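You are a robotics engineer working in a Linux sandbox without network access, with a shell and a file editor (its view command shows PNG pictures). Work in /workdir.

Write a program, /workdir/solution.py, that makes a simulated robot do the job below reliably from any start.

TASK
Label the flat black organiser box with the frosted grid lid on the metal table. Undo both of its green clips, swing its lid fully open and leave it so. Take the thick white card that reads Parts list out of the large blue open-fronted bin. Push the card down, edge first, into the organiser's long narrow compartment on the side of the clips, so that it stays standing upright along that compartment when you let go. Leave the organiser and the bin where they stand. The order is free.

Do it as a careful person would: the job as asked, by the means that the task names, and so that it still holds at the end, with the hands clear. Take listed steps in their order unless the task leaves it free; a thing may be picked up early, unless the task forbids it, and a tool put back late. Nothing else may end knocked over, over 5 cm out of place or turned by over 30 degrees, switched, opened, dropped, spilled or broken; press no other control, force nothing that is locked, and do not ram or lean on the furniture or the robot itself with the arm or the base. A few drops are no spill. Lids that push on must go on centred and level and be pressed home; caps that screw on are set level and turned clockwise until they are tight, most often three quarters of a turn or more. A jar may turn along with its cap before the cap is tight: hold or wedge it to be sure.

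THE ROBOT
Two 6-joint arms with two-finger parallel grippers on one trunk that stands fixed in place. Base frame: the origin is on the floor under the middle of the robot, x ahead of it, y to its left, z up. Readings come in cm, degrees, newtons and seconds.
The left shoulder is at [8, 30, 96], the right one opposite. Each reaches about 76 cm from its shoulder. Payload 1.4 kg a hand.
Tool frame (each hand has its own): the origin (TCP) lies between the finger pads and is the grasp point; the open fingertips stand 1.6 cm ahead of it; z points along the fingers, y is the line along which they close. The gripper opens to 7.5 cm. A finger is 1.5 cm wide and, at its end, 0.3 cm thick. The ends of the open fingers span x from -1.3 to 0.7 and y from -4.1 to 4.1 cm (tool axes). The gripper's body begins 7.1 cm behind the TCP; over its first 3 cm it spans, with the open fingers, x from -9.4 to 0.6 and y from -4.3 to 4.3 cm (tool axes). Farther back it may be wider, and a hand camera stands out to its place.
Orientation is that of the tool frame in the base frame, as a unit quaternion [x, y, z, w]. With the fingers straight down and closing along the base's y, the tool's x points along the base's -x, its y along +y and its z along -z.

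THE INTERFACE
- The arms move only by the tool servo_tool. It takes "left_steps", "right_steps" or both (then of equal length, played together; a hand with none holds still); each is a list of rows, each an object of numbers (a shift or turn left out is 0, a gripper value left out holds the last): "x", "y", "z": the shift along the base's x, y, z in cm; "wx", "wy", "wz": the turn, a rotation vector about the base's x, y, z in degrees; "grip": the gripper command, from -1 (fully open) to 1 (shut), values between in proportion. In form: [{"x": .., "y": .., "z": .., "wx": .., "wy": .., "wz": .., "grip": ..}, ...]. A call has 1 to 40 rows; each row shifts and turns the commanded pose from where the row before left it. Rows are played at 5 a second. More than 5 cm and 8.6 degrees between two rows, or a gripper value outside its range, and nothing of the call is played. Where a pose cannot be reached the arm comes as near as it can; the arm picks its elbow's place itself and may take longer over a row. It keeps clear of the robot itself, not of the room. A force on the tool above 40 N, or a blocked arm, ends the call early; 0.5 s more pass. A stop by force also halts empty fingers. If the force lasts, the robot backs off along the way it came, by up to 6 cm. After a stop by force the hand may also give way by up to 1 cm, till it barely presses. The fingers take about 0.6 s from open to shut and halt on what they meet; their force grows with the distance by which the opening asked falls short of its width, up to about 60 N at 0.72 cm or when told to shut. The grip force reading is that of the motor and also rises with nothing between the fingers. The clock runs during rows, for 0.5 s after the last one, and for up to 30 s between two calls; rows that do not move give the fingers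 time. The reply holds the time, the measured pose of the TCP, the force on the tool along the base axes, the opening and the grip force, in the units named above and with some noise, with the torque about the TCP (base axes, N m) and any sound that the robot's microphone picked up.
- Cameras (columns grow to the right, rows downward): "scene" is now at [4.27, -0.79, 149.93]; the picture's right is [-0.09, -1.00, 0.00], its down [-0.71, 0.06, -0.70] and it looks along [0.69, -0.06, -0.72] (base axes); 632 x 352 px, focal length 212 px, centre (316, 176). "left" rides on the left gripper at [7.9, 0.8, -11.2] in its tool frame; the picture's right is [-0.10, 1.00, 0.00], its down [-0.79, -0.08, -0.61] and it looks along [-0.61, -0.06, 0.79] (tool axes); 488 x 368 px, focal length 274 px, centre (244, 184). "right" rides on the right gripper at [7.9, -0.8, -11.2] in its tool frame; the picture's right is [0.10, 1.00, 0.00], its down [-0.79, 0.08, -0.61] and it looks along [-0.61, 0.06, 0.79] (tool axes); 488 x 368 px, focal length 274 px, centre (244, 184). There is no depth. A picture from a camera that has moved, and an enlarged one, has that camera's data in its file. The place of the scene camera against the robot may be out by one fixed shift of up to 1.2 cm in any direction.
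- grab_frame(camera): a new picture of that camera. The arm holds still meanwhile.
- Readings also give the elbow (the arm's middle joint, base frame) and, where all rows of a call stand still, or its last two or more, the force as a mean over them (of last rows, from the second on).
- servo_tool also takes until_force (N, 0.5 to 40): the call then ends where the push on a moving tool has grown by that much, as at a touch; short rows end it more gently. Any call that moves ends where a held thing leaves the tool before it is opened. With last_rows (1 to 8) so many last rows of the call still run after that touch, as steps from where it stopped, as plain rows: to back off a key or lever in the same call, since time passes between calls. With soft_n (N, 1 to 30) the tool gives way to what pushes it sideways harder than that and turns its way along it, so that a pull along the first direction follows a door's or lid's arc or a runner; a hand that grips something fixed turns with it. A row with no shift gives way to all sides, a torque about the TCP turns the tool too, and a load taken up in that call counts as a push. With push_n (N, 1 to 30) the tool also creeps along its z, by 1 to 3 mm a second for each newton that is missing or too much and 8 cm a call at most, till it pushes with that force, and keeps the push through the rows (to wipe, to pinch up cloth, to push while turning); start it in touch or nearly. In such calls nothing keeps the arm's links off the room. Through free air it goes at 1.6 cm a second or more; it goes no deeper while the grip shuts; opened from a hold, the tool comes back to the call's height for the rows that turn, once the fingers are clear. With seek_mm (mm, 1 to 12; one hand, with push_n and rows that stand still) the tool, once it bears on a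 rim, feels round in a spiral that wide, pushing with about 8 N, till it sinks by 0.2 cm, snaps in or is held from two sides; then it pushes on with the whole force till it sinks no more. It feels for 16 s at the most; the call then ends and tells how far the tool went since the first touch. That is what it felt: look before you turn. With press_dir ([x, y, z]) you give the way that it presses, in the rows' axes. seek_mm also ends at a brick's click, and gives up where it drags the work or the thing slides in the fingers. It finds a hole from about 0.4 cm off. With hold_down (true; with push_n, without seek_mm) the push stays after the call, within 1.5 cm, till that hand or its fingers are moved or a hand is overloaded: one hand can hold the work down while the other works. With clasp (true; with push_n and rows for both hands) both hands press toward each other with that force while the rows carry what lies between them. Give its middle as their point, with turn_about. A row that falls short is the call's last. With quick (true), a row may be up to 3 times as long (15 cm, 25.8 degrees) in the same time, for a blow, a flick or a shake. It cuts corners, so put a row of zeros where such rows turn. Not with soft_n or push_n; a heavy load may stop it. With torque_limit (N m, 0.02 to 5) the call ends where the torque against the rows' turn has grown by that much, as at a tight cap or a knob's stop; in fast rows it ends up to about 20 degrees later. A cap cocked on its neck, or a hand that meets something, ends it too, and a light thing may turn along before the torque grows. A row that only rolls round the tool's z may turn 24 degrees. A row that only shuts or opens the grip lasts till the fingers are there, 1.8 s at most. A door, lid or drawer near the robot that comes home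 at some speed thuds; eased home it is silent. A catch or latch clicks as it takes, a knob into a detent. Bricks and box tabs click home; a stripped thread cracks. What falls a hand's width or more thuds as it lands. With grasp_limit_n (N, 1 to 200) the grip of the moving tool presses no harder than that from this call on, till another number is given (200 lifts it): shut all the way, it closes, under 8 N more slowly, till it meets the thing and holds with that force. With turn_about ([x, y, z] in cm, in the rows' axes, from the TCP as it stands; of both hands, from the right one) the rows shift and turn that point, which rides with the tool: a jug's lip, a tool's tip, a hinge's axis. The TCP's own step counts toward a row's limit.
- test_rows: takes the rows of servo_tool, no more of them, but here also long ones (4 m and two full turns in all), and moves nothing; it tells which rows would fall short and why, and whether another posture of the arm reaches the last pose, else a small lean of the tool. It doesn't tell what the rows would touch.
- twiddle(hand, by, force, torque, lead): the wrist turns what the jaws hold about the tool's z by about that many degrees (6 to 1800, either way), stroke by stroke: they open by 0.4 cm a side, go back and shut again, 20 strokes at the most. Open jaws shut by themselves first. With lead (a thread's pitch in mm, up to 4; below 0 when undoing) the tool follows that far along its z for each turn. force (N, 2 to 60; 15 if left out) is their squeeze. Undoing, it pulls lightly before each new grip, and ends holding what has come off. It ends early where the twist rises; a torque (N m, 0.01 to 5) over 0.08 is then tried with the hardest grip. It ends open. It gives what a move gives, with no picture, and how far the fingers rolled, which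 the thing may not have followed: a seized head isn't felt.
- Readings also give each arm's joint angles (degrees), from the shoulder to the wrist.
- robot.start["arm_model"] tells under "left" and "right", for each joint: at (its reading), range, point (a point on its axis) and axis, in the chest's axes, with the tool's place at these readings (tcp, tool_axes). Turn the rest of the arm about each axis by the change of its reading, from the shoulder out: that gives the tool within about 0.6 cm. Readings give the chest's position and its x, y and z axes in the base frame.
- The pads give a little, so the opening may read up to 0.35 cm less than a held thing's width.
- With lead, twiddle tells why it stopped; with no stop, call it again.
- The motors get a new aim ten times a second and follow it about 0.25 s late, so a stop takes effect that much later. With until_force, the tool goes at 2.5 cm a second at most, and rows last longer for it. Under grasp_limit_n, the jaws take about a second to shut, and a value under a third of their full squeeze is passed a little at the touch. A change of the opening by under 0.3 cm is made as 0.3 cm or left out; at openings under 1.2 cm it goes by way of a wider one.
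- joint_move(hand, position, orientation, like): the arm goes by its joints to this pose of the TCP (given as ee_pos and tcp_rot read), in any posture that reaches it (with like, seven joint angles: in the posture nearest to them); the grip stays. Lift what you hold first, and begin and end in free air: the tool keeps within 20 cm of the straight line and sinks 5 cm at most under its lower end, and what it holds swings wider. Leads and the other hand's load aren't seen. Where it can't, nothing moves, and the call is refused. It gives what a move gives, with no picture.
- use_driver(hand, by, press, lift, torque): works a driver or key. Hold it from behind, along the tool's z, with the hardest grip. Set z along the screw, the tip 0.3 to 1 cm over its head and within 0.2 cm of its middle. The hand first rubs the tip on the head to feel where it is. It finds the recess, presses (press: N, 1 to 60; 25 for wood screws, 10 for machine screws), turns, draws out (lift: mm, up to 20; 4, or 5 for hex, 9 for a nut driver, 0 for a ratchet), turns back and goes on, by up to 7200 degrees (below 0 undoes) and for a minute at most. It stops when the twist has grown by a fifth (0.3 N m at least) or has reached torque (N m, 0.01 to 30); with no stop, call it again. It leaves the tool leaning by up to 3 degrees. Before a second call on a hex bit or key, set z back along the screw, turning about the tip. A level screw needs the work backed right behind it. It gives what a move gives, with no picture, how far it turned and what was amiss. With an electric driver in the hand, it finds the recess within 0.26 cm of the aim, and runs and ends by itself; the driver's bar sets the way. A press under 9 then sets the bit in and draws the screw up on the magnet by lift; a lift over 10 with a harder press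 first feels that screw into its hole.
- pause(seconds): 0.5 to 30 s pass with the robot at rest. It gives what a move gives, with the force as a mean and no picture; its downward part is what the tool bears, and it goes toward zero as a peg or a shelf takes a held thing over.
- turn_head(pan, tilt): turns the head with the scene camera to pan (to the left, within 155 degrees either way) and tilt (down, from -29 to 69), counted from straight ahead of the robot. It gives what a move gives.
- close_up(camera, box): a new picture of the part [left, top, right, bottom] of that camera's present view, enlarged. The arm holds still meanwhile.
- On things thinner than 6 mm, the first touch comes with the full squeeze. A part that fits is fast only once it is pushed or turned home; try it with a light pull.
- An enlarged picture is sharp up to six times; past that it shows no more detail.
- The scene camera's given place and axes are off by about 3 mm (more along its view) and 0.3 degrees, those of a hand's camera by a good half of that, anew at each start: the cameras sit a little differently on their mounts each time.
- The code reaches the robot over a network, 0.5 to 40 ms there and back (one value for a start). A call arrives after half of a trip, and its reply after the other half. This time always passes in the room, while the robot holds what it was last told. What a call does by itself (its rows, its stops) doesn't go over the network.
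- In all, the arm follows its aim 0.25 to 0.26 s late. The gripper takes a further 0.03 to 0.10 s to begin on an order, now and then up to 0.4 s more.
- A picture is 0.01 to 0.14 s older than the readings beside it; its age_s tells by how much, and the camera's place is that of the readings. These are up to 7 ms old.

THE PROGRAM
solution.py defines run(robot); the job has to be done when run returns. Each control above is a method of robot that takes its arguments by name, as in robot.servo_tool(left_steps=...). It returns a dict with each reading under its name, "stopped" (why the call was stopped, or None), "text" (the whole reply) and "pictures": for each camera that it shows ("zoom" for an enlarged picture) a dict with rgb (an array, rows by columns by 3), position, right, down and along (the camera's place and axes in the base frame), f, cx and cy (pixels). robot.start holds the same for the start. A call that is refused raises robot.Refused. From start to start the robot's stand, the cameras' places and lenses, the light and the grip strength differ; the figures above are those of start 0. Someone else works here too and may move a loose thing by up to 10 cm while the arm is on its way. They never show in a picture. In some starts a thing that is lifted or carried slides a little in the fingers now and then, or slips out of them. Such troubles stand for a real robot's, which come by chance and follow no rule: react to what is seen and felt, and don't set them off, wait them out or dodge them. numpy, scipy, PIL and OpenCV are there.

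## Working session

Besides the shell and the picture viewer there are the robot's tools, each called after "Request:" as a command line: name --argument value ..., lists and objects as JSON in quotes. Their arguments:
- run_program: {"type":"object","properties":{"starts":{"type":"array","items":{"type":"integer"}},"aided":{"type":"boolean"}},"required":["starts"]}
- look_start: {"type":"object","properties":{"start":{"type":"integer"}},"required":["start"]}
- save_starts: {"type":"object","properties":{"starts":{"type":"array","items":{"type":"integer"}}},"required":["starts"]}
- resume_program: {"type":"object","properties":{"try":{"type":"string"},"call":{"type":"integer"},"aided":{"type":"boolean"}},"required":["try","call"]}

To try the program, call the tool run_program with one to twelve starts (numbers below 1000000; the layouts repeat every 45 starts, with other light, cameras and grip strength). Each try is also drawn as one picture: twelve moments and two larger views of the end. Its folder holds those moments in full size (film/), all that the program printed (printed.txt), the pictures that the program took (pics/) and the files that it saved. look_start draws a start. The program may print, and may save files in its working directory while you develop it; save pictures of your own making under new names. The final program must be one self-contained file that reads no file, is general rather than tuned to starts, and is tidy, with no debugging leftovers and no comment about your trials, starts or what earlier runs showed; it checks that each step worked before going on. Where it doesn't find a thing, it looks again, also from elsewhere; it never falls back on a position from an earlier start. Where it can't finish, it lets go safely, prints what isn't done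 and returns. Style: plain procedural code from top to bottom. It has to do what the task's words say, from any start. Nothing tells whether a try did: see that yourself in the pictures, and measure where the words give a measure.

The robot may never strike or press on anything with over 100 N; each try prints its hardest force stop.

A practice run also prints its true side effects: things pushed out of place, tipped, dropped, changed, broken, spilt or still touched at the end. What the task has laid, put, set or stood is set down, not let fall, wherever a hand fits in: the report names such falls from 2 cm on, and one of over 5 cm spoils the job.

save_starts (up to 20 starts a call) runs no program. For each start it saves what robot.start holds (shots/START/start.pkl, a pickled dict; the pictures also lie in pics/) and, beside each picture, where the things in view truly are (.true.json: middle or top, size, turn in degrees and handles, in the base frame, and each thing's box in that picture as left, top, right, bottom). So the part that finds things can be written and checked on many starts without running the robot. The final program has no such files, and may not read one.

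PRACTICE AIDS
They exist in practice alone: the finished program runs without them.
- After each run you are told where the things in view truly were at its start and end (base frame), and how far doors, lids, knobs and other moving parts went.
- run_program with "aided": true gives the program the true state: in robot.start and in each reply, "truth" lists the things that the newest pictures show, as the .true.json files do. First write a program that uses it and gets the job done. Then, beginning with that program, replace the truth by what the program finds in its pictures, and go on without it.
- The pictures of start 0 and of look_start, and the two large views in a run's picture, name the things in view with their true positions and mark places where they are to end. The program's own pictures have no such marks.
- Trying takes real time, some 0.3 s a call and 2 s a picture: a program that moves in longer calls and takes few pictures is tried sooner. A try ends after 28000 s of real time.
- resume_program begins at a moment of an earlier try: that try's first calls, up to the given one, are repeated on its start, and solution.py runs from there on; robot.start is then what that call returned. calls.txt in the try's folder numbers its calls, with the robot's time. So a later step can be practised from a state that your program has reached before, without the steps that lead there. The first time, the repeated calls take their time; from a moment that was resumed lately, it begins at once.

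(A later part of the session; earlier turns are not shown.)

View /workdir/tmp/m0.png

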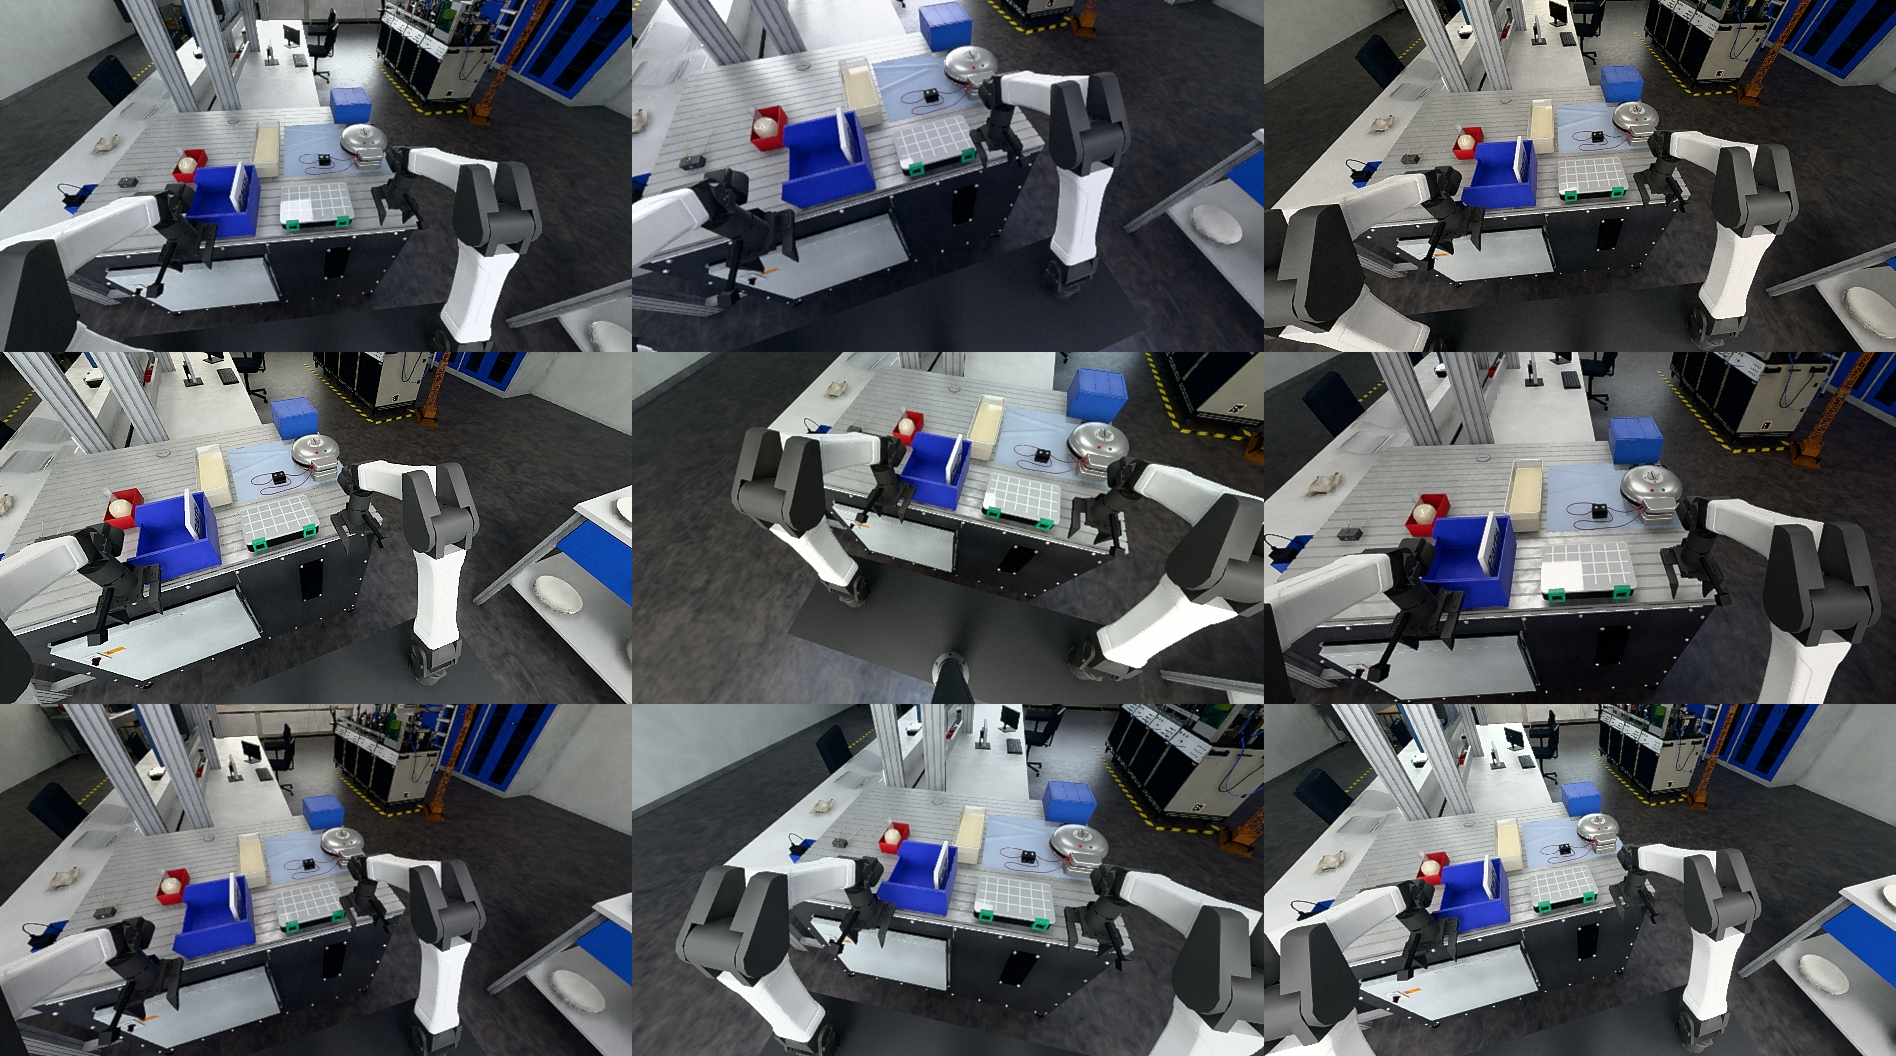

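```bash
cd /workdir; cat > solution.py <<'EOF'
import numpy as np
def run(robot):
    r=robot.close_up(camera="scene", box=[265,165,370,245]); print(r['text']); print({k:v for k,v in r['pictures']['zoom'].items() if k!='rgb'}, r['pictures']['zoom']['rgb'].shape)
    r=robot.close_up(camera="scene", box=[175,150,280,245]); print(r['text'])
    r=robot.servo_tool(left_steps=[{"z":4}]*5, right_steps=[{"z":4}]*5); print(r['text']); print(r.keys(), r['pictures'].keys())
    r=robot.servo_tool(right_steps=[{"y":3.4,"z":-0.5}]*5); print(r['text'])
    r=robot.grab_frame(camera="right"); print(r['text'])
    r=robot.grab_frame(camera="left"); print(r['text'])
    r=robot.grab_frame(camera="scene"); print(r['text'])
    print(robot.test_rows(right_steps=[{"x":-10,"wy":-60}]))
    print(robot.pause(seconds=1))
    print([a for a in dir(robot) if not a.startswith('_')])
EOF
```

```text
(no output)
```

Request:
run_program --starts '[0]' --aided true

```text
start 0: the program ran to its end; ended at 4 s after 9 calls; force stops 0; side effects: none; picture: runs/005_start0/film.png
truly, at the start (base frame, cm): near organiser front clip middle [40.7, -13.0, 89.3], turned to 0.0 degrees (shut 0.0, open 75.0); near organiser rear clip middle [40.7, 3.0, 89.3], turned to 0.0 degrees (shut 0.0, open 75.0); near organiser lid middle [48.6, -5.0, 90.4], turned to -0.0 degrees (shut 0.0, open 105.0); parts manual middle [51.0, 18.9, 93.6], turned -90.0 degrees; stacking bin middle [51.0, 27.0, 91.2], turned -90.0 degrees; parts organiser middle [49.0, -5.0, 87.5], turned 0.0 degrees; front pull cord middle [68.7, -12.5, 86.1]; lid pull block middle [73.5, -11.2, 86.8], turned -90.0 degrees; waffle iron lid middle [79.5, -29.6, 92.5], turned to -0.0 degrees (shut 0.0, open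 100.0); waffle iron middle [79.9, -29.6, 87.7], turned -90.0 degrees; rear pull cord middle [75.5, -11.0, 86.2]; browning dial middle [80.5, -29.6, 95.4], turned to 0.0 degrees (shut 0.0, open 240.0); paper towel middle [82.8, -29.0, 85.0], its own corners [[65.8, -18.0, 85.0], [65.8, -40.0, 85.0], [99.8, -40.0, 85.0], [99.8, -18.0, 85.0]], 100% lying open; round flask middle [71.8, 44.5, 91.8], turned -90.0 degrees; control cabinet door middle [38.0, 42.1, 47.0], turned to 0.0 degrees (shut 0.0, open 115.0)
truly, at the end (base frame, cm): near organiser front clip middle [40.7, -13.0, 89.3], turned to 0.0 degrees (shut 0.0, open 75.0); near organiser rear clip middle [40.7, 3.0, 89.3], turned to 0.0 degrees (shut 0.0, open 75.0); near organiser lid middle [48.6, -5.0, 90.4], turned to -0.0 degrees (shut 0.0, open 105.0); parts manual middle [51.0, 18.9, 93.6], turned -90.0 degrees; parts organiser middle [49.0, -5.0, 87.5], turned 0.0 degrees; stacking bin middle [51.0, 27.0, 91.2], turned -90.0 degrees; front pull cord middle [68.7, -12.5, 86.1]; lid pull block middle [73.5, -11.2, 86.8], turned -90.0 degrees; rear pull cord middle [75.5, -11.0, 86.2]; waffle iron lid middle [79.5, -29.6, 92.5], turned to -0.0 degrees (shut 0.0, open 100.0)
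truly, parts that move: near organiser front clip turns from 0 (shut) to 75 (open) degrees: 0 at the start, 0 to 0 on the way, 0 at the end; near organiser rear clip turns from 0 (shut) to 75 (open) degrees: 0 at the start, 0 to 0 on the way, 0 at the end; near organiser lid turns from 0 (shut) to 105 (open) degrees: -0 at the start, -0 to -0 on the way, -0 at the end; waffle iron lid turns from 0 (shut) to 100 (open) degrees: -0 at the start, -0 to -0 on the way, -0 at the end; browning dial turns from 0 (shut) to 240 (open) degrees: 0 at the start, 0 to 0 on the way, 0 at the end; control cabinet door turns from 0 (shut) to 115 (open) degrees: 0 at the start, 0 to 0 on the way, 0 at the end
ft_mean force': [-2.52, -0.13, -1.8], 'left_ft_torque': [0.0, -0.03, 0.02], 'left_finger_gap': 7.51, 'left_finger_force': 0.0, 'left_joint angles': [-0.4, 4.5, 0.0, 88.6, 87.6, 89.6, -0.2], 'left_elbow': [10.11, 30.0, 122.29], 'right_ee_pos': [39.44, -12.61, 99.16], 'right_tcp_rot': [-0.007, 1.0, 0.009, 0.004], 'right_force': [-5.1, -2.4, -2.4], 'right_mean force': [-5.66, -2.72, -2.51], 'right_ft_torque': [0.06, -0.03, 0.06], 'right_finger_gap': 7.51, 'right_finger_force': 0.0, 'right_joint angles': [24.5, 33.7, 0.0, 58.1, 87.4, 89.3, 23.7], 'right_elbow': [21.11, -23.09, 118.0], 'chest position': [-0.0, -0.0, 95.99], 'chest axes': [[1.0, 0.0, 0.0], [0.0, 1.0, 0.0], [0.0, 0.0, 1.0]], 'head pan, tilt': [-5.1, 45.8], 'truth': [{'name': 'near organiser front clip', 'centre': [40.7, -13.0, 89.3], 'handles': [[40.7, -13.0, 91.1]], 'moves': 'turns', 'axis': [0.0, -1.0, 0.0], 'pivot': [41.4, -13.0, 87.2], 'now': 0.0, 'shut_open': [0.0, 75.0]}, {'name': 'near organiser rear clip', 'centre': [40.7, 3.0, 89.3], 'handles': [[40.7, 3.0, 91.1]], 'moves': 'turns', 'axis': [0.0, -1.0, 0.0], 'pivot':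 [41.4, 3.0, 87.2], 'now': 0.0, 'shut_open': [0.0, 75.0]}, {'name': 'near organiser lid', 'centre': [48.6, -5.0, 90.4], 'handles': [[41.2, -5.0, 90.5]], 'moves': 'turns', 'axis': [0.0, 1.0, 0.0], 'pivot': [56.4, -5.0, 90.3], 'now': -0.0, 'shut_open': [0.0, 105.0]}, {'name': 'parts manual', 'centre': [51.0, 18.9, 93.6], 'size': [1.2, 15.0, 16.5], 'yaw': -90.0, 'tilt': 0, 'foot_top_z': [85.4, 101.9]}, {'name': 'parts organiser', 'centre': [49.0, -5.0, 87.5], 'size': [14.8, 24.0, 5.0], 'yaw': 0.0, 'tilt': 0, 'foot_top_z': [85.0, 90.0]}, {'name': 'stacking bin', 'centre': [51.0, 27.0, 91.2], 'size': [23.1, 21.0, 12.5], 'yaw': -90.0, 'tilt': 0, 'foot_top_z': [85.0, 97.5]}, {'name': 'front pull cord', 'centre': [68.7, -12.5, 86.1], 'corners': [[67.7, -24.5, 92.5], [69.8, -2.7, 85.2], [67.9, -2.7, 85.2], [67.7, -24.5, 92.5]], 'top_z': 92.5}, {'name': 'lid pull block', 'centre': [73.5, -11.2, 86.8], 'size': [5.0, 3.8, 3.4], 'yaw': -90.0, 'tilt': 0, 'foot_top_z': [85.1, 88.5]}, {'name': 'rear pull cord', 'centre': [75.5, -11.0, 86.2], 'corners': [[79.0, -1.8, 85.2], [75.5, -0.5, 85.2], [69.4, -24.2, 92.5], [69.4, -24.2, 92.5]], 'top_z': 92.5}, {'name': 'waffle iron lid', 'centre': [79.5, -29.6, 92.5], 'handles': [[67.3, -29.6, 92.5]], 'moves': 'turns', 'axis': [0.0, 1.0, 0.0], 'pivot': [92.1, -29.6, 90.6], 'now': -0.0, 'shut_open': [0.0, 100.0]}], 'pictures': {}}
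['Refused', 'start']
```

```bash
cd /workdir; ls -R runs/005_start0; cut -c1-600 runs/005_start0/printed.txt | head -150; cat runs/005_start0/calls.txt
```

```text
runs/005_start0:
calls.txt
film
film.png
pics
printed.txt
solution.py

runs/005_start0/film:
00_0s.png
01_0s.png
02_0s.png
03_3s.png
04_3s.png
05_3s.png
06_3s.png
07_3s.png
08_3s.png
09_4s.png
10_4s.png
11_4s.png

runs/005_start0/pics:
000_left.json
000_left.png
000_right.json
000_right.png
000_scene.json
000_scene.png
001_zoom.json
001_zoom.png
002_zoom.json
002_zoom.png
005_right.json
005_right.png
006_left.json
006_left.png
007_scene.json
007_scene.png
4.40 times; it has an f, cx and cy of its own
{'position': array([  4.27,  -0.79, 149.93]), 'right': array([-0.0887, -0.9961,  0.    ]), 'down': array([-0.7144,  0.0636, -0.6968]), 'along': array([ 0.6941, -0.0618, -0.7172]), 'f': 934.6, 'cx': 309.4, 'cy': 48.4, 'age_s': 0.032} (352, 632, 3)
3.71 times; it has an f, cx and cy of its own
time: 1.4
left_ee_pos: [30.14, 30.05, 102.97]
left_tcp_rot: [-0.002, 1.0, -0.003, -0.007]
left_force: [-3.5, -0.4, -3.1]
left_ft_torque: [0.01, -0.06, 0.06]
left_finger_gap: 7.51
left_finger_force: 0.0
left_joint angles: [-0.4, 4.5, 0.0, 88.7, 87.5, 89.6, -0.2]
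left_elbow: [10.11, 30.0, 122.29]
left hand out of reach, approached as far as the arm can: row 4 (row 4: joint 4 at its end (1 is at the shoulder); short by 1.6 cm and 0.0 degrees)
right_ee_pos: [39.42, -29.73, 100.67]
right_tcp_rot: [-0.005, 1.0, 0.003, -0.005]
right_force: [-1.5, 1.0, -2.3]
right_ft_torque: [-0.02, 0.03, -0.02]
right_finger_gap: 7.51
right_finger_force: 0.0
right_joint angles: [0.3, 25.3, 0.0, 67.5, 87.7, 89.6, -0.3]
right_elbow: [19.3, -29.9, 119.89]
right hand out of reach, approached as far as the arm can: row 4 (row 4: joint 4 at its end (1 is at the shoulder); short by 3.1 cm and 0.0 degrees)
left joints allow a turn about the tool's z of: [110.0, -110.0]
right joints allow a turn about the tool's z of: [120.0, -120.0]
chest position: [-0.0, -0.0, 95.99]
chest axes: [[1.0, 0.0, 0.0], [0.0, 1.0, 0.0], [0.0, 0.0, 1.0]]
head pan, tilt: [-5.1, 45.8]
dict_keys(['stopped', 'text', 'time', 'left_ee_pos', 'left_tcp_rot', 'left_force', 'left_ft_torque', 'left_finger_gap', 'left_finger_force', 'left_joint angles', 'left_elbow', 'left hand out of reach, approached as far as the arm can', 'right_ee_pos', 'right_tcp_rot', 'right_force', 'right_ft_torque', 'right_finger_gap', 'right_finger_force', 'right_joint angles', 'right_elbow', 'right hand out of reach, approached as far as the arm can', "left joints allow a turn about the tool's z of", "right joints allow a turn about the tool's z of", 'chest position', 'chest axes', 'head pan, tilt', 'truth
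time: 2.9
left_ee_pos: [30.16, 30.07, 103.0]
left_tcp_rot: [-0.002, 1.0, -0.003, -0.007]
left_force: [-2.3, -0.4, -1.6]
left_ft_torque: [-0.02, -0.02, -0.01]
left_finger_gap: 7.51
left_finger_force: 0.0
left_joint angles: [-0.4, 4.5, 0.0, 88.6, 87.6, 89.6, -0.2]
left_elbow: [10.11, 30.0, 122.29]
right_ee_pos: [39.42, -12.62, 99.15]
right_tcp_rot: [-0.007, 1.0, 0.009, 0.003]
right_force: [-9.1, -5.2, -4.2]
right_ft_torque: [0.07, -0.02, 0.04]
right_finger_gap: 7.51
right_finger_force: 0.0
right_joint angles: [24.5, 33.7, 0.0, 58.1, 87.5, 89.3, 23.7]
right_elbow: [21.11, -23.09, 118.0]
right joints allow a turn about the tool's z of: [90.0, -150.0]
chest position: [-0.0, -0.0, 95.99]
chest axes: [[1.0, 0.0, 0.0], [0.0, 1.0, 0.0], [0.0, 0.0, 1.0]]
head pan, tilt: [-5.1, 45.8]
taken
taken
taken
{'stopped': None, 'text': 'every row is in reach', 'every row is in reach': '', 'truth': [{'name': 'near organiser front clip', 'centre': [40.7, -13.0, 89.3], 'handles': [[40.7, -13.0, 91.1]], 'moves': 'turns', 'axis': [0.0, -1.0, 0.0], 'pivot': [41.4, -13.0, 87.2], 'now': 0.0, 'shut_open': [0.0, 75.0]}, {'name': 'near organiser rear clip', 'centre': [40.7, 3.0, 89.3], 'handles': [[40.7, 3.0, 91.1]], 'moves': 'turns', 'axis': [0.0, -1.0, 0.0], 'pivot': [41.4, 3.0, 87.2], 'now': 0.0, 'shut_open': [0.0, 75.0]}, {'name': 'near organiser lid', 'centre': [48.6, -5.0, 90.4], 'handles': [[41.2, -5.0,
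{'stopped': None, 'text': 'time: 4.4\nleft_ee_pos: [30.16, 30.07, 103.0]\nleft_tcp_rot: [-0.002, 1.0, -0.003, -0.007]\nleft_force: [-3.0, -1.1, -2.2]\nleft_mean force: [-2.52, -0.13, -1.8]\nleft_ft_torque: [0.0, -0.03, 0.02]\nleft_finger_gap: 7.51\nleft_finger_force: 0.0\nleft_joint angles: [-0.4, 4.5, 0.0, 88.6, 87.6, 89.6, -0.2]\nleft_elbow: [10.11, 30.0, 122.29]\nright_ee_pos: [39.44, -12.61, 99.16]\nright_tcp_rot: [-0.007, 1.0, 0.009, 0.004]\nright_force: [-5.1, -2.4, -2.4]\nright_mean force: [-5.66, -2.72, -2.51]\nright_ft_torque: [0.06, -0.03, 0.06]\nright_finger_gap: 7.51\nright_finger_
['Refused', 'start']
1 0.0 s close_up
2 0.0 s close_up
3 1.4 s servo_tool
4 2.9 s servo_tool
5 2.9 s grab_frame
6 2.9 s grab_frame
7 2.9 s grab_frame
8 2.9 s test_rows
9 4.4 s pause
```

View /workdir/runs/005_start0/film.png

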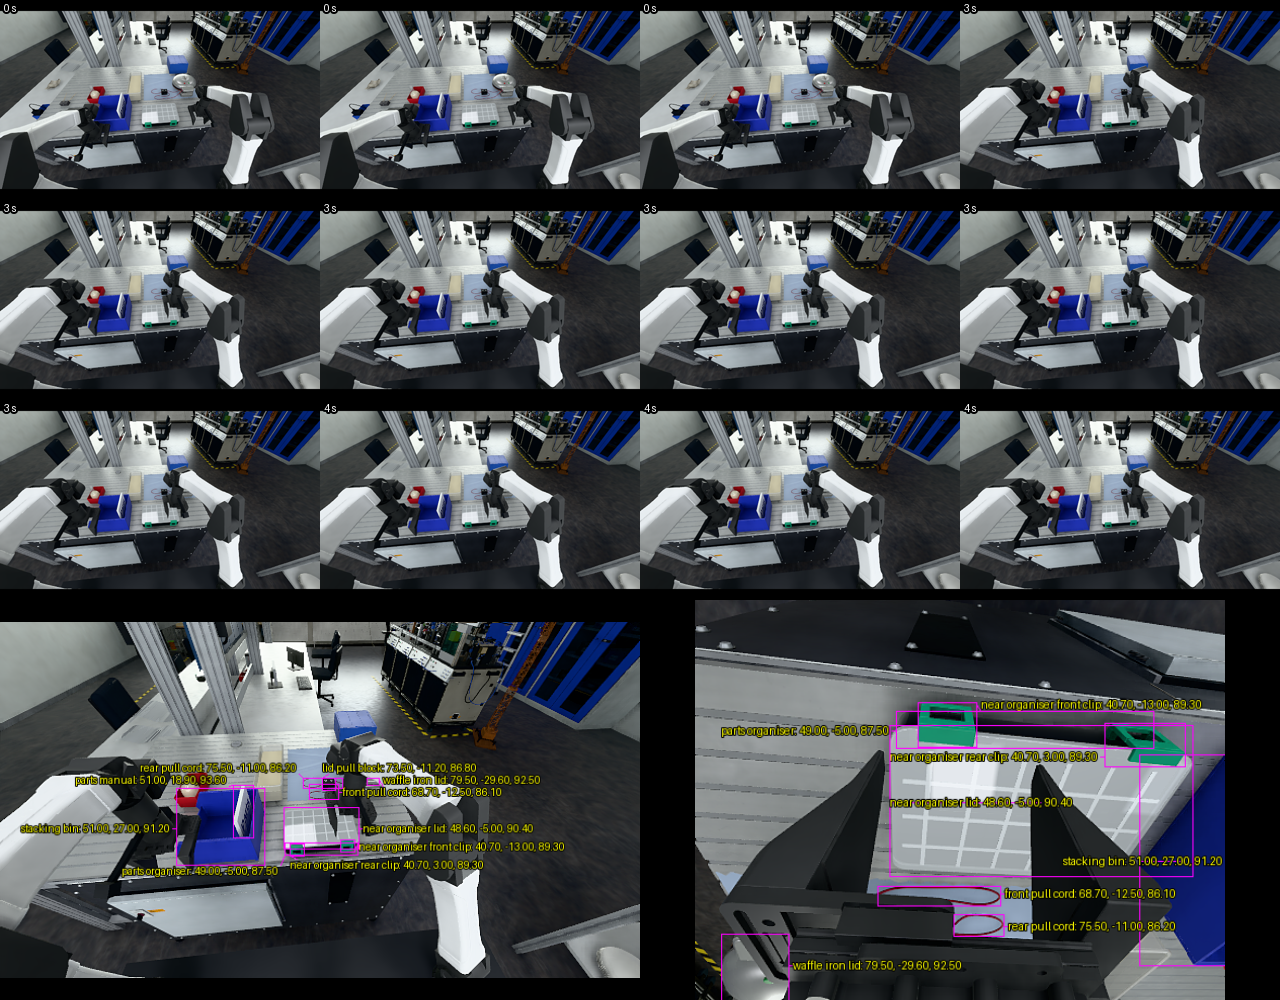

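View /workdir/runs/005_start0/pics/001_zoom.png

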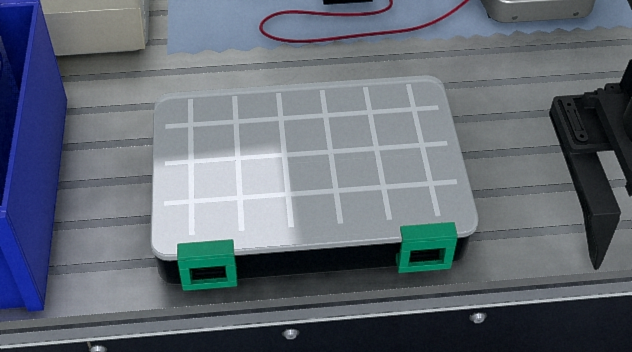

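View /workdir/runs/005_start0/pics/002_zoom.png

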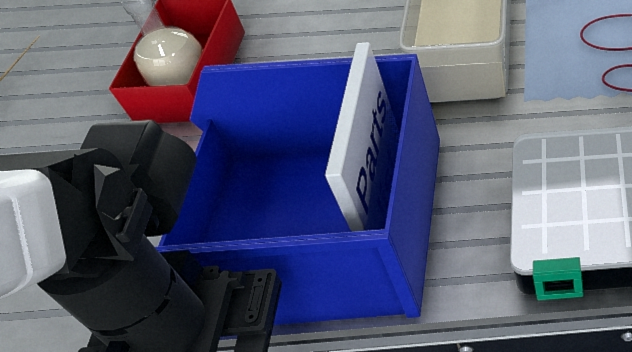

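View /workdir/runs/005_start0/pics/005_right.png

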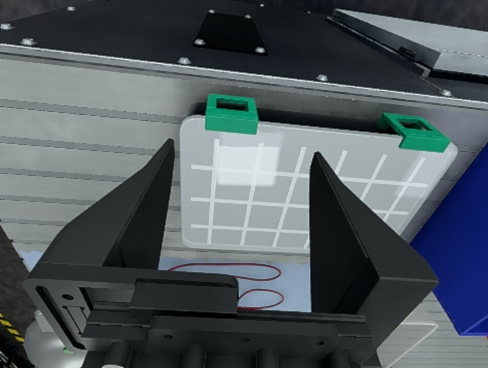

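```bash
cd /workdir; mkdir -p dev; cat > dev/kin.py <<'EOF'
import numpy as np, pickle
from scipy.spatial.transform import Rotation as Rot
from scipy.optimize import least_squares
D=pickle.load(open('/workdir/shots/0/start.pkl','rb'))
AM=D['arm_model']; CH=np.array([0,0,96.])
def fk(hand,q,links=False,am=AM):
    m=am[hand]; R=np.eye(3); t=np.zeros(3); pts=[]
    for i in range(7):
        a=np.array(m['axis'][i]); p=np.array(m['point'][i])
        pts.append(R@p+t+CH)
        if np.linalg.norm(a)<.5: continue
        Ri=Rot.from_rotvec(a/np.linalg.norm(a)*np.radians(q[i]-m['at'][i])).as_matrix()
        t=t+R@(p-Ri@p); R=R@Ri
    P=R@np.array(m['tcp'])+t+CH; M=R@np.array(m['tool_axes']).T
    return (P,M,pts) if links else (P,M)
IDX=[0,1,3,4,5,6]
def ik(hand,P,M,q0=None):
    m=AM[hand]; rg=np.array(m['range'])[IDX]
    q0=np.array(m['at'] if q0 is None else q0,float)
    def f(x):
        q=np.zeros(7); q[IDX]=x
        p,R=fk(hand,q)
        return np.r_[p-P, 20*Rot.from_matrix(R@M.T).as_rotvec()]
    s=least_squares(f,np.clip(q0[IDX],rg[:,0]+.1,rg[:,1]-.1),bounds=(rg[:,0],rg[:,1]))
    q=np.zeros(7); q[IDX]=s.x
    return q,np.linalg.norm(s.fun)
DOWN=np.diag([-1.,1,-1])
def ori(pitch=0,yaw=0,roll=0):
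    "pitch>0: fingers tilt forward; then yaw about base z; roll about tool z"
    return Rot.from_euler('z',yaw,degrees=True).as_matrix()@Rot.from_euler('y',-pitch,degrees=True).as_matrix()@DOWN@Rot.from_euler('z',roll,degrees=True).as_matrix()
if __name__=='__main__':
    np.set_printoptions(precision=1,suppress=True,linewidth=150)
    print(fk('right',[24.5, 33.7, 0.0, 58.1, 87.4, 89.3, 23.7]))
    print('card pick, left')
    for x,y in ((51,18.9),(56,8.9),(61,13.9)):
        for pit in (0,20,30,40,50,60):
            for dx in (0,-4):
                print(x,y,pit,dx,[ (z,round(ik('left',np.array([x+dx,y,z]),ori(pit))[1],1)) for z in (99,106,113,116)])
    print('card place, left')
    for x,y in ((43,-5),(48,-15),(53,-10)):
        for pit in (0,20,30,40,50,60):
            print(x,y,pit,[ (z,round(ik('left',np.array([x,y,z]),ori(pit,-90))[1],1)) for z in (99,106,113,116)], ik('left',np.array([x,y,106]),ori(pit,-90))[0])
EOF
python3 dev/kin.py
```

```text
(array([ 39.4, -12.6,  99.1]), array([[-1., -0.,  0.],
       [-0.,  1.,  0.],
       [-0.,  0., -1.]]))
card pick, left
51 18.9 0 0 [(99, np.float64(3.6)), (106, np.float64(6.5)), (113, np.float64(9.8)), (116, np.float64(11.3))]
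51 18.9 0 -4 [(99, np.float64(1.9)), (106, np.float64(5.1)), (113, np.float64(8.6)), (116, np.float64(10.2))]
51 18.9 20 0 [(99, np.float64(0.0)), (106, np.float64(1.1)), (113, np.float64(4.4)), (116, np.float64(5.9))]
51 18.9 20 -4 [(99, np.float64(0.0)), (106, np.float64(0.0)), (113, np.float64(3.2)), (116, np.float64(4.8))]
51 18.9 30 0 [(99, np.float64(0.0)), (106, np.float64(0.0)), (113, np.float64(1.8)), (116, np.float64(3.3))]
51 18.9 30 -4 [(99, np.float64(0.0)), (106, np.float64(0.0)), (113, np.float64(0.5)), (116, np.float64(2.0))]
51 18.9 40 0 [(99, np.float64(0.0)), (106, np.float64(0.0)), (113, np.float64(0.0)), (116, np.float64(0.7))]
51 18.9 40 -4 [(99, np.float64(0.0)), (106, np.float64(0.0)), (113, np.float64(0.0)), (116, np.float64(0.0))]
51 18.9 50 0 [(99, np.float64(0.0)), (106, np.float64(0.0)), (113, np.float64(0.0)), (116, np.float64(0.0))]
51 18.9 50 -4 [(99, np.float64(0.0)), (106, np.float64(0.0)), (113, np.float64(0.0)), (116, np.float64(0.0))]
51 18.9 60 0 [(99, np.float64(0.0)), (106, np.float64(0.0)), (113, np.float64(0.0)), (116, np.float64(0.0))]
51 18.9 60 -4 [(99, np.float64(0.0)), (106, np.float64(0.0)), (113, np.float64(0.0)), (116, np.float64(0.0))]
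56 8.9 0 0 [(99, np.float64(7.4)), (106, np.float64(9.9)), (113, np.float64(12.9)), (116, np.float64(14.2))]
56 8.9 0 -4 [(99, np.float64(5.4)), (106, np.float64(8.2)), (113, np.float64(11.2)), (116, np.float64(12.7))]
56 8.9 20 0 [(99, np.float64(2.6)), (106, np.float64(5.1)), (113, np.float64(8.0)), (116, np.float64(9.4))]
56 8.9 20 -4 [(99, np.float64(0.6)), (106, np.float64(3.2)), (113, np.float64(6.3)), (116, np.float64(7.8))]
56 8.9 30 0 [(99, np.float64(0.1)), (106, np.float64(2.6)), (113, np.float64(5.5)), (116, np.float64(6.9))]
56 8.9 30 -4 [(99, np.float64(0.0)), (106, np.float64(0.8)), (113, np.float64(3.9)), (116, np.float64(5.3))]
56 8.9 40 0 [(99, np.float64(0.0)), (106, np.float64(0.1)), (113, np.float64(3.0)), (116, np.float64(4.4))]
56 8.9 40 -4 [(99, np.float64(0.0)), (106, np.float64(0.0)), (113, np.float64(1.5)), (116, np.float64(2.9))]
56 8.9 50 0 [(99, np.float64(0.0)), (106, np.float64(0.0)), (113, np.float64(0.5)), (116, np.float64(1.8))]
56 8.9 50 -4 [(99, np.float64(0.0)), (106, np.float64(0.0)), (113, np.float64(0.0)), (116, np.float64(0.4))]
56 8.9 60 0 [(99, np.float64(0.0)), (106, np.float64(0.0)), (113, np.float64(0.0)), (116, np.float64(0.0))]
56 8.9 60 -4 [(99, np.float64(0.0)), (106, np.float64(0.0)), (113, np.float64(0.0)), (116, np.float64(0.0))]
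61 13.9 0 0 [(99, np.float64(9.3)), (106, np.float64(11.7)), (113, np.float64(14.5)), (116, np.float64(15.8))]
61 13.9 0 -4 [(99, np.float64(7.1)), (106, np.float64(9.6)), (113, np.float64(12.6)), (116, np.float64(14.0))]
61 13.9 20 0 [(99, np.float64(4.2)), (106, np.float64(6.6)), (113, np.float64(9.4)), (116, np.float64(10.7))]
61 13.9 20 -4 [(99, np.float64(2.1)), (106, np.float64(4.6)), (113, np.float64(7.6)), (116, np.float64(8.9))]
61 13.9 30 0 [(99, np.float64(1.6)), (106, np.float64(4.0)), (113, np.float64(6.8)), (116, np.float64(8.1))]
61 13.9 30 -4 [(99, np.float64(0.0)), (106, np.float64(2.1)), (113, np.float64(5.0)), (116, np.float64(6.4))]
61 13.9 40 0 [(99, np.float64(0.0)), (106, np.float64(1.4)), (113, np.float64(4.2)), (116, np.float64(5.5))]
61 13.9 40 -4 [(99, np.float64(0.0)), (106, np.float64(0.0)), (113, np.float64(2.4)), (116, np.float64(3.8))]
61 13.9 50 0 [(99, np.float64(0.0)), (106, np.float64(0.0)), (113, np.float64(1.5)), (116, np.float64(2.8))]
61 13.9 50 -4 [(99, np.float64(0.0)), (106, np.float64(0.0)), (113, np.float64(0.0)), (116, np.float64(1.2))]
61 13.9 60 0 [(99, np.float64(0.0)), (106, np.float64(0.0)), (113, np.float64(0.0)), (116, np.float64(0.2))]
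61 13.9 60 -4 [(99, np.float64(0.0)), (106, np.float64(0.0)), (113, np.float64(0.0)), (116, np.float64(0.0))]
card place, left
43 -5 0 [(99, np.float64(5.1)), (106, np.float64(7.8)), (113, np.float64(10.8)), (116, np.float64(12.2))] [ 47.3  46.5   0.   27.8  88.   91.3 -44.8]
43 -5 20 [(99, np.float64(1.3)), (106, np.float64(4.0)), (113, np.float64(7.1)), (116, np.float64(8.5))] [ 42.2  48.4   0.   20.6  88.   75.4 -44.7]
43 -5 30 [(99, np.float64(0.0)), (106, np.float64(2.1)), (113, np.float64(5.1)), (116, np.float64(6.5))] [ 39.5  50.1   0.   16.7  88.   67.3 -45. ]
43 -5 40 [(99, np.float64(0.0)), (106, np.float64(0.3)), (113, np.float64(3.2)), (116, np.float64(4.6))] [ 36.8  51.7   0.   13.8  87.2  59.  -45.4]
43 -5 50 [(99, np.float64(0.0)), (106, np.float64(0.0)), (113, np.float64(1.2)), (116, np.float64(2.5))] [ 34.1  34.1   0.   50.4  61.8  50.7 -43.5]
43 -5 60 [(99, np.float64(0.0)), (106, np.float64(0.0)), (113, np.float64(0.0)), (116, np.float64(0.5))] [ 31.6  26.    0.   69.   42.8  42.5 -39.1]
48 -15 0 [(99, np.float64(11.1)), (106, np.float64(13.3)), (113, np.float64(15.9)), (116, np.float64(17.1))] [ 50.1  57.3   0.   13.8  79.9  91.3 -44. ]
48 -15 20 [(99, np.float64(7.1)), (106, np.float64(9.4)), (113, np.float64(12.0)), (116, np.float64(13.2))] [ 46.   56.7   0.   13.8  73.6  76.3 -39.6]
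48 -15 30 [(99, np.float64(5.1)), (106, np.float64(7.3)), (113, np.float64(9.9)), (116, np.float64(11.1))] [ 43.9  56.9   0.   13.8  70.1  69.  -37.6]
48 -15 40 [(99, np.float64(3.1)), (106, np.float64(5.2)), (113, np.float64(7.8)), (116, np.float64(8.9))] [ 41.9  57.4   0.   13.8  66.3  61.8 -35.5]
48 -15 50 [(99, np.float64(1.1)), (106, np.float64(3.1)), (113, np.float64(5.6)), (116, np.float64(6.7))] [ 39.9  58.3   0.   13.8  61.9  54.6 -33.3]
48 -15 60 [(99, np.float64(0.0)), (106, np.float64(1.0)), (113, np.float64(3.4)), (116, np.float64(4.5))] [ 38.   59.5   0.   13.8  56.7  47.3 -30.7]
53 -10 0 [(99, np.float64(11.0)), (106, np.float64(13.2)), (113, np.float64(15.8)), (116, np.float64(17.0))] [ 43.9  57.4   0.   13.8  80.2  91.4 -50.6]
53 -10 20 [(99, np.float64(7.4)), (106, np.float64(9.7)), (113, np.float64(12.3)), (116, np.float64(13.5))] [ 39.3  56.8   0.   13.8  74.4  74.6 -45.9]
53 -10 30 [(99, np.float64(5.6)), (106, np.float64(7.8)), (113, np.float64(10.4)), (116, np.float64(11.6))] [ 37.1  57.    0.   13.8  71.1  66.5 -43.6]
53 -10 40 [(99, np.float64(3.8)), (106, np.float64(5.9)), (113, np.float64(8.4)), (116, np.float64(9.6))] [ 34.8  57.7   0.   13.8  67.3  58.5 -41.2]
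53 -10 50 [(99, np.float64(2.0)), (106, np.float64(4.0)), (113, np.float64(6.4)), (116, np.float64(7.5))] [ 32.7  58.7   0.   13.8  62.9  50.5 -38.6]
53 -10 60 [(99, np.float64(0.2)), (106, np.float64(2.1)), (113, np.float64(4.3)), (116, np.float64(5.4))] [ 30.7  60.2   0.   13.8  57.6  42.5 -35.5]
```

```bash
cd /workdir; cat > dev/lib.py <<'EOF'
import numpy as np, cv2, pickle
from scipy.spatial.transform import Rotation as Rot
np.set_printoptions(precision=2,suppress=True,linewidth=170)
S={}
DOWN=np.diag([-1.,1,-1])
def rz(d): return Rot.from_euler('z',d,degrees=True).as_matrix()
def ry(d): return Rot.from_euler('y',d,degrees=True).as_matrix()
def rx(d): return Rot.from_euler('x',d,degrees=True).as_matrix()
def ori(pitch=0,yaw=0,roll=0): return rz(yaw)@ry(-pitch)@DOWN@rz(roll)
def init(robot):
    S['robot']=robot; S['r']=robot.start; S['log']=[]
def keep(r):
    if 'left_ee_pos' in r: S['r']=r
    return r
def pose(h):
    r=S['r']; return np.array(r[h+'_ee_pos']),Rot.from_quat(r[h+'_tcp_rot']).as_matrix()
def rows(d,w,n,grip=None):
    row=dict(x=d[0]/n,y=d[1]/n,z=d[2]/n,wx=w[0]/n,wy=w[1]/n,wz=w[2]/n)
    row={k:float(v) for k,v in row.items()}
    if grip is not None: row['grip']=float(grip)
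    return [dict(row) for _ in range(n)]
def show(h,tag=''):
    r=S['r']; P,R=pose(h)
    tr={t['name']:t for t in r.get('truth',[])}
    ex=[ (k[15:],tr[k]['now']) for k in tr if k.startswith('near org')]+[(k[6:],tr[k]['centre'],tr[k]['yaw'],tr[k]['tilt']) for k in ('parts organiser','parts manual') if k in tr]
    odd=[l for l in r['text'].split('\n') if not any(l.startswith(p) for p in ('time','left_','right_','chest','head','left joints','right joints'))]
    print(f"{tag} t={r['time']} {h} P{P} z{R[:,2]} F{r[h+'_force']} gap {r[h+'_finger_gap']} stop={r['stopped']} {odd} {ex}")
def servo(h,steps,**k):
    return keep(S['robot'].servo_tool(**{h+'_steps':steps},**k))
def shift(h,d,w=(0,0,0),grip=None,step=2.5,turn=6,still=0,**k):
    d=np.array(d,float); w=np.array(w,float)
    n=int(max(1,np.ceil(np.linalg.norm(d)/step),np.ceil(np.linalg.norm(w)/turn)))
    return servo(h,rows(d,w,n,grip)+[{}]*still,**k)
def goto(h,P,R=None,grip=None,fix=1,**k):
    for i in range(1+fix):
        p,M=pose(h)
        w=np.zeros(3) if R is None else np.degrees(Rot.from_matrix(R@M.T).as_rotvec())
        r=shift(h,np.array(P)-p,w,grip,**k)
        if r['stopped']: break
    return r
def snap(c,box=None):
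    r=S['robot'].grab_frame(camera=c) if box is None else S['robot'].close_up(camera=c,box=box)
    p=list(r['pictures'].values())[0]
    S['log'].append(dict(cam=c,pic=p,r={k:v for k,v in S['r'].items() if k!='pictures'},truth=r.get('truth')))
    return p
def dump(): pickle.dump(S['log'],open('log.pkl','wb'))
EOF
cat > dev/e1.py <<'EOF'
def run(robot):
    init(robot); h='right'
    goto(h,[39.5,-30,97],ori(10)); show(h)
    goto(h,[41,-25,92],ori(35,80),step=2); show(h)
    snap('right'); 
    goto(h,[41,-22.5,89],ori(45,85),step=2); show(h)
    snap('right'); snap('right',[164,100,324,220]); snap('scene',[265,165,410,265])
    goto(h,[35,-25,97],ori(30,40)); show(h)
    goto(h,[35,-13,95],ori(30,0)); show(h); snap('right')
    goto(h,[37,-13,89.5],ori(45,0)); show(h); snap('right'); snap('right',[164,100,324,220])
    goto(h,[37,-13,97],ori(10,0)); show(h)
    goto(h,[44,-8,96],ori(0,0)); show(h); snap('right')
    for d in ([.2,0,0],[.2,0,0],[.2,0,0],[.2,0,0],[-.2,0,0],[-.2,0,0],[-.2,0,0],[-.2,0,0],[-.2,0,0],[0,.2,0],[0,.2,0],[0,.2,0],[0,.2,0],[0,-.2,0],[0,-.2,0],[0,-.2,0],[0,-.2,0],[0,0,-.2],[0,0,-.2],[0,0,-.2],[0,0,-.2],[0,0,.2],[0,0,.2],[0,0,.2],[0,0,.2],[0,0,.2],[0,0,0],[0,0,0]):
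        shift(h,d); print(d,pose(h)[0],S['r']['right_force'])
    dump()
EOF
cat dev/lib.py dev/e1.py > solution.py
```

```text
(no output)
```

Request:
run_program --starts '[0]' --aided true

```text
start 0: the program crashed; ended at 15 s after 17 calls; force stops 0; side effects: none; picture: runs/006_start0/film.png
truly, at the start (base frame, cm): near organiser front clip middle [40.7, -13.0, 89.3], turned to 0.0 degrees (shut 0.0, open 75.0); near organiser rear clip middle [40.7, 3.0, 89.3], turned to 0.0 degrees (shut 0.0, open 75.0); near organiser lid middle [48.6, -5.0, 90.4], turned to -0.0 degrees (shut 0.0, open 105.0); parts manual middle [51.0, 18.9, 93.6], turned -90.0 degrees; stacking bin middle [51.0, 27.0, 91.2], turned -90.0 degrees; parts organiser middle [49.0, -5.0, 87.5], turned 0.0 degrees; front pull cord middle [68.7, -12.5, 86.1]; lid pull block middle [73.5, -11.2, 86.8], turned -90.0 degrees; waffle iron lid middle [79.5, -29.6, 92.5], turned to -0.0 degrees (shut 0.0, open 100.0); waffle iron middle [79.9, -29.6, 87.7], turned -90.0 degrees; rear pull cord middle [75.5, -11.0, 86.2]; browning dial middle [80.5, -29.6, 95.4], turned to 0.0 degrees (shut 0.0, open 240.0); paper towel middle [82.8, -29.0, 85.0], its own corners [[65.8, -18.0, 85.0], [65.8, -40.0, 85.0], [99.8, -40.0, 85.0], [99.8, -18.0, 85.0]], 100% lying open; round flask middle [71.8, 44.5, 91.8], turned -90.0 degrees; control cabinet door middle [38.0, 42.1, 47.0], turned to 0.0 degrees (shut 0.0, open 115.0)
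truly, at the end (base frame, cm): near organiser front clip middle [40.7, -13.0, 89.3], turned to 0.0 degrees (shut 0.0, open 75.0); near organiser rear clip middle [40.7, 3.0, 89.3], turned to 0.0 degrees (shut 0.0, open 75.0); near organiser lid middle [48.6, -5.0, 90.4], turned to -0.0 degrees (shut 0.0, open 105.0); parts manual middle [51.0, 18.9, 93.6], turned -90.0 degrees; near organiser compartment top [45.3, -5.0, 85.4], turned 0.0 degrees; parts organiser middle [49.0, -5.0, 87.5], turned 0.0 degrees; stacking bin middle [51.0, 27.0, 91.2], turned -90.0 degrees; front pull cord middle [68.7, -12.5, 86.1]; lid pull block middle [73.5, -11.2, 86.8], turned -90.0 degrees; rear pull cord middle [75.5, -11.0, 86.2]; round flask middle [71.8, 44.5, 91.8], turned -90.0 degrees; control cabinet door middle [38.0, 42.1, 47.0], turned to 0.0 degrees (shut 0.0, open 115.0)
truly, parts that move: near organiser front clip turns from 0 (shut) to 75 (open) degrees: 0 at the start, 0 to 0 on the way, 0 at the end; near organiser rear clip turns from 0 (shut) to 75 (open) degrees: 0 at the start, 0 to 0 on the way, 0 at the end; near organiser lid turns from 0 (shut) to 105 (open) degrees: -0 at the start, -0 to -0 on the way, -0 at the end; waffle iron lid turns from 0 (shut) to 100 (open) degrees: -0 at the start, -0 to -0 on the way, -0 at the end; browning dial turns from 0 (shut) to 240 (open) degrees: 0 at the start, 0 to 0 on the way, 0 at the end; control cabinet door turns from 0 (shut) to 115 (open) degrees: 0 at the start, 0 to 0 on the way, 0 at the end
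 t=2.1 right P[ 39.51 -30.03  97.09] z[ 0.18 -0.   -0.98] F[0.5, -0.5, -2.1] gap 7.51 stop=None [] [('front clip', 0.0), ('rear clip', 0.0), ('lid', -0.0), ('organiser', [49.0, -5.0, 87.5], 0.0, 0), ('manual', [51.0, 18.9, 93.6], -90.0, 0)]
 t=6.1 right P[ 41.15 -25.01  92.38] z[ 0.1   0.57 -0.82] F[-1.6, -0.3, -0.2] gap 7.51 stop=None [] [('front clip', 0.0), ('rear clip', 0.0), ('lid', -0.0), ('organiser', [49.0, -5.0, 87.5], 0.0, 0), ('manual', [51.0, 18.9, 93.6], -90.0, 0)]
 t=7.9 right P[ 41.   -22.52  88.97] z[ 0.06  0.7  -0.71] F[-0.2, 0.6, 1.0] gap 7.51 stop=None [] [('front clip', 0.0), ('rear clip', 0.0), ('lid', -0.0), ('organiser', [49.0, -5.0, 87.5], 0.0, 0), ('manual', [51.0, 18.9, 93.6], -90.0, 0)]
 t=10.8 right P[ 34.9  -25.03  96.76] z[ 0.38  0.32 -0.87] F[-0.6, 0.5, -1.9] gap 7.51 stop=None [] [('front clip', 0.0), ('rear clip', 0.0), ('lid', -0.0), ('organiser', [49.0, -5.0, 87.5], 0.0, 0), ('manual', [51.0, 18.9, 93.6], -90.0, 0)]
 t=13.5 right P[ 34.95 -13.02  95.16] z[ 0.5  -0.01 -0.87] F[-0.8, -1.6, 0.5] gap 7.51 stop=None [] [('front clip', 0.0), ('rear clip', 0.0), ('lid', -0.0), ('organiser', [49.0, -5.0, 87.5], 0.0, 0), ('manual', [51.0, 18.9, 93.6], -90.0, 0)]
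Traceback (most recent call last):
  File "solution.py", line 56, in run
    goto(h,[37,-13,89.5],ori(45,0)); show(h); snap('right'); snap('right',[164,100,324,220])
                                     ~~~~^^^
  File "solution.py", line 25, in show
    ex=[ (k[15:],tr[k]['now']) for k in tr if k.startswith('near org')]+[(k[6:],tr[k]['centre'],tr[k]['yaw'],tr[k]['tilt']) for k in ('parts organiser','parts manual') if k in tr]
                 ~~~~~^^^^^^^
KeyError: 'now'
```

```bash
cd /workdir; ls runs/006_start0/pics; cat > dev/mont.py <<'EOF'
import sys
from PIL import Image, ImageDraw
out,cols,scale=sys.argv[1],int(sys.argv[2]),float(sys.argv[3]); fs=sys.argv[4:]
ims=[Image.open(f).convert('RGB') for f in fs]
w=int(max(i.width for i in ims)*scale); h=int(max(i.height for i in ims)*scale)
W=Image.new('RGB',(w*cols,h*((len(ims)+cols-1)//cols)))
for k,(i,f) in enumerate(zip(ims,fs)):
    i=i.resize((int(i.width*scale),int(i.height*scale)),Image.LANCZOS)
    ImageDraw.Draw(i).text((2,2),'/'.join(f.split('/')[-3::2]),fill=(255,255,0))
    W.paste(i,(w*(k%cols),h*(k//cols)))
W.save(out)
EOF
python3 dev/mont.py tmp/a.png 2 1.4 $(ls runs/006_start0/pics/*.png | grep -v 000_); grep -l compartment shots/*/pics/*.true.json | head
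```

```text
000_left.json
000_left.png
000_right.json
000_right.png
000_scene.json
000_scene.png
006_right.json
006_right.png
009_right.json
009_right.png
010_zoom.json
010_zoom.png
011_zoom.json
011_zoom.png
017_right.json
017_right.png
shots/12/pics/000_left.true.json
shots/12/pics/000_right.true.json
shots/12/pics/000_scene.true.json
shots/13/pics/000_left.true.json
shots/13/pics/000_right.true.json
shots/13/pics/000_scene.true.json
shots/17/pics/000_left.true.json
shots/17/pics/000_right.true.json
shots/17/pics/000_scene.true.json
shots/18/pics/000_left.true.json
```

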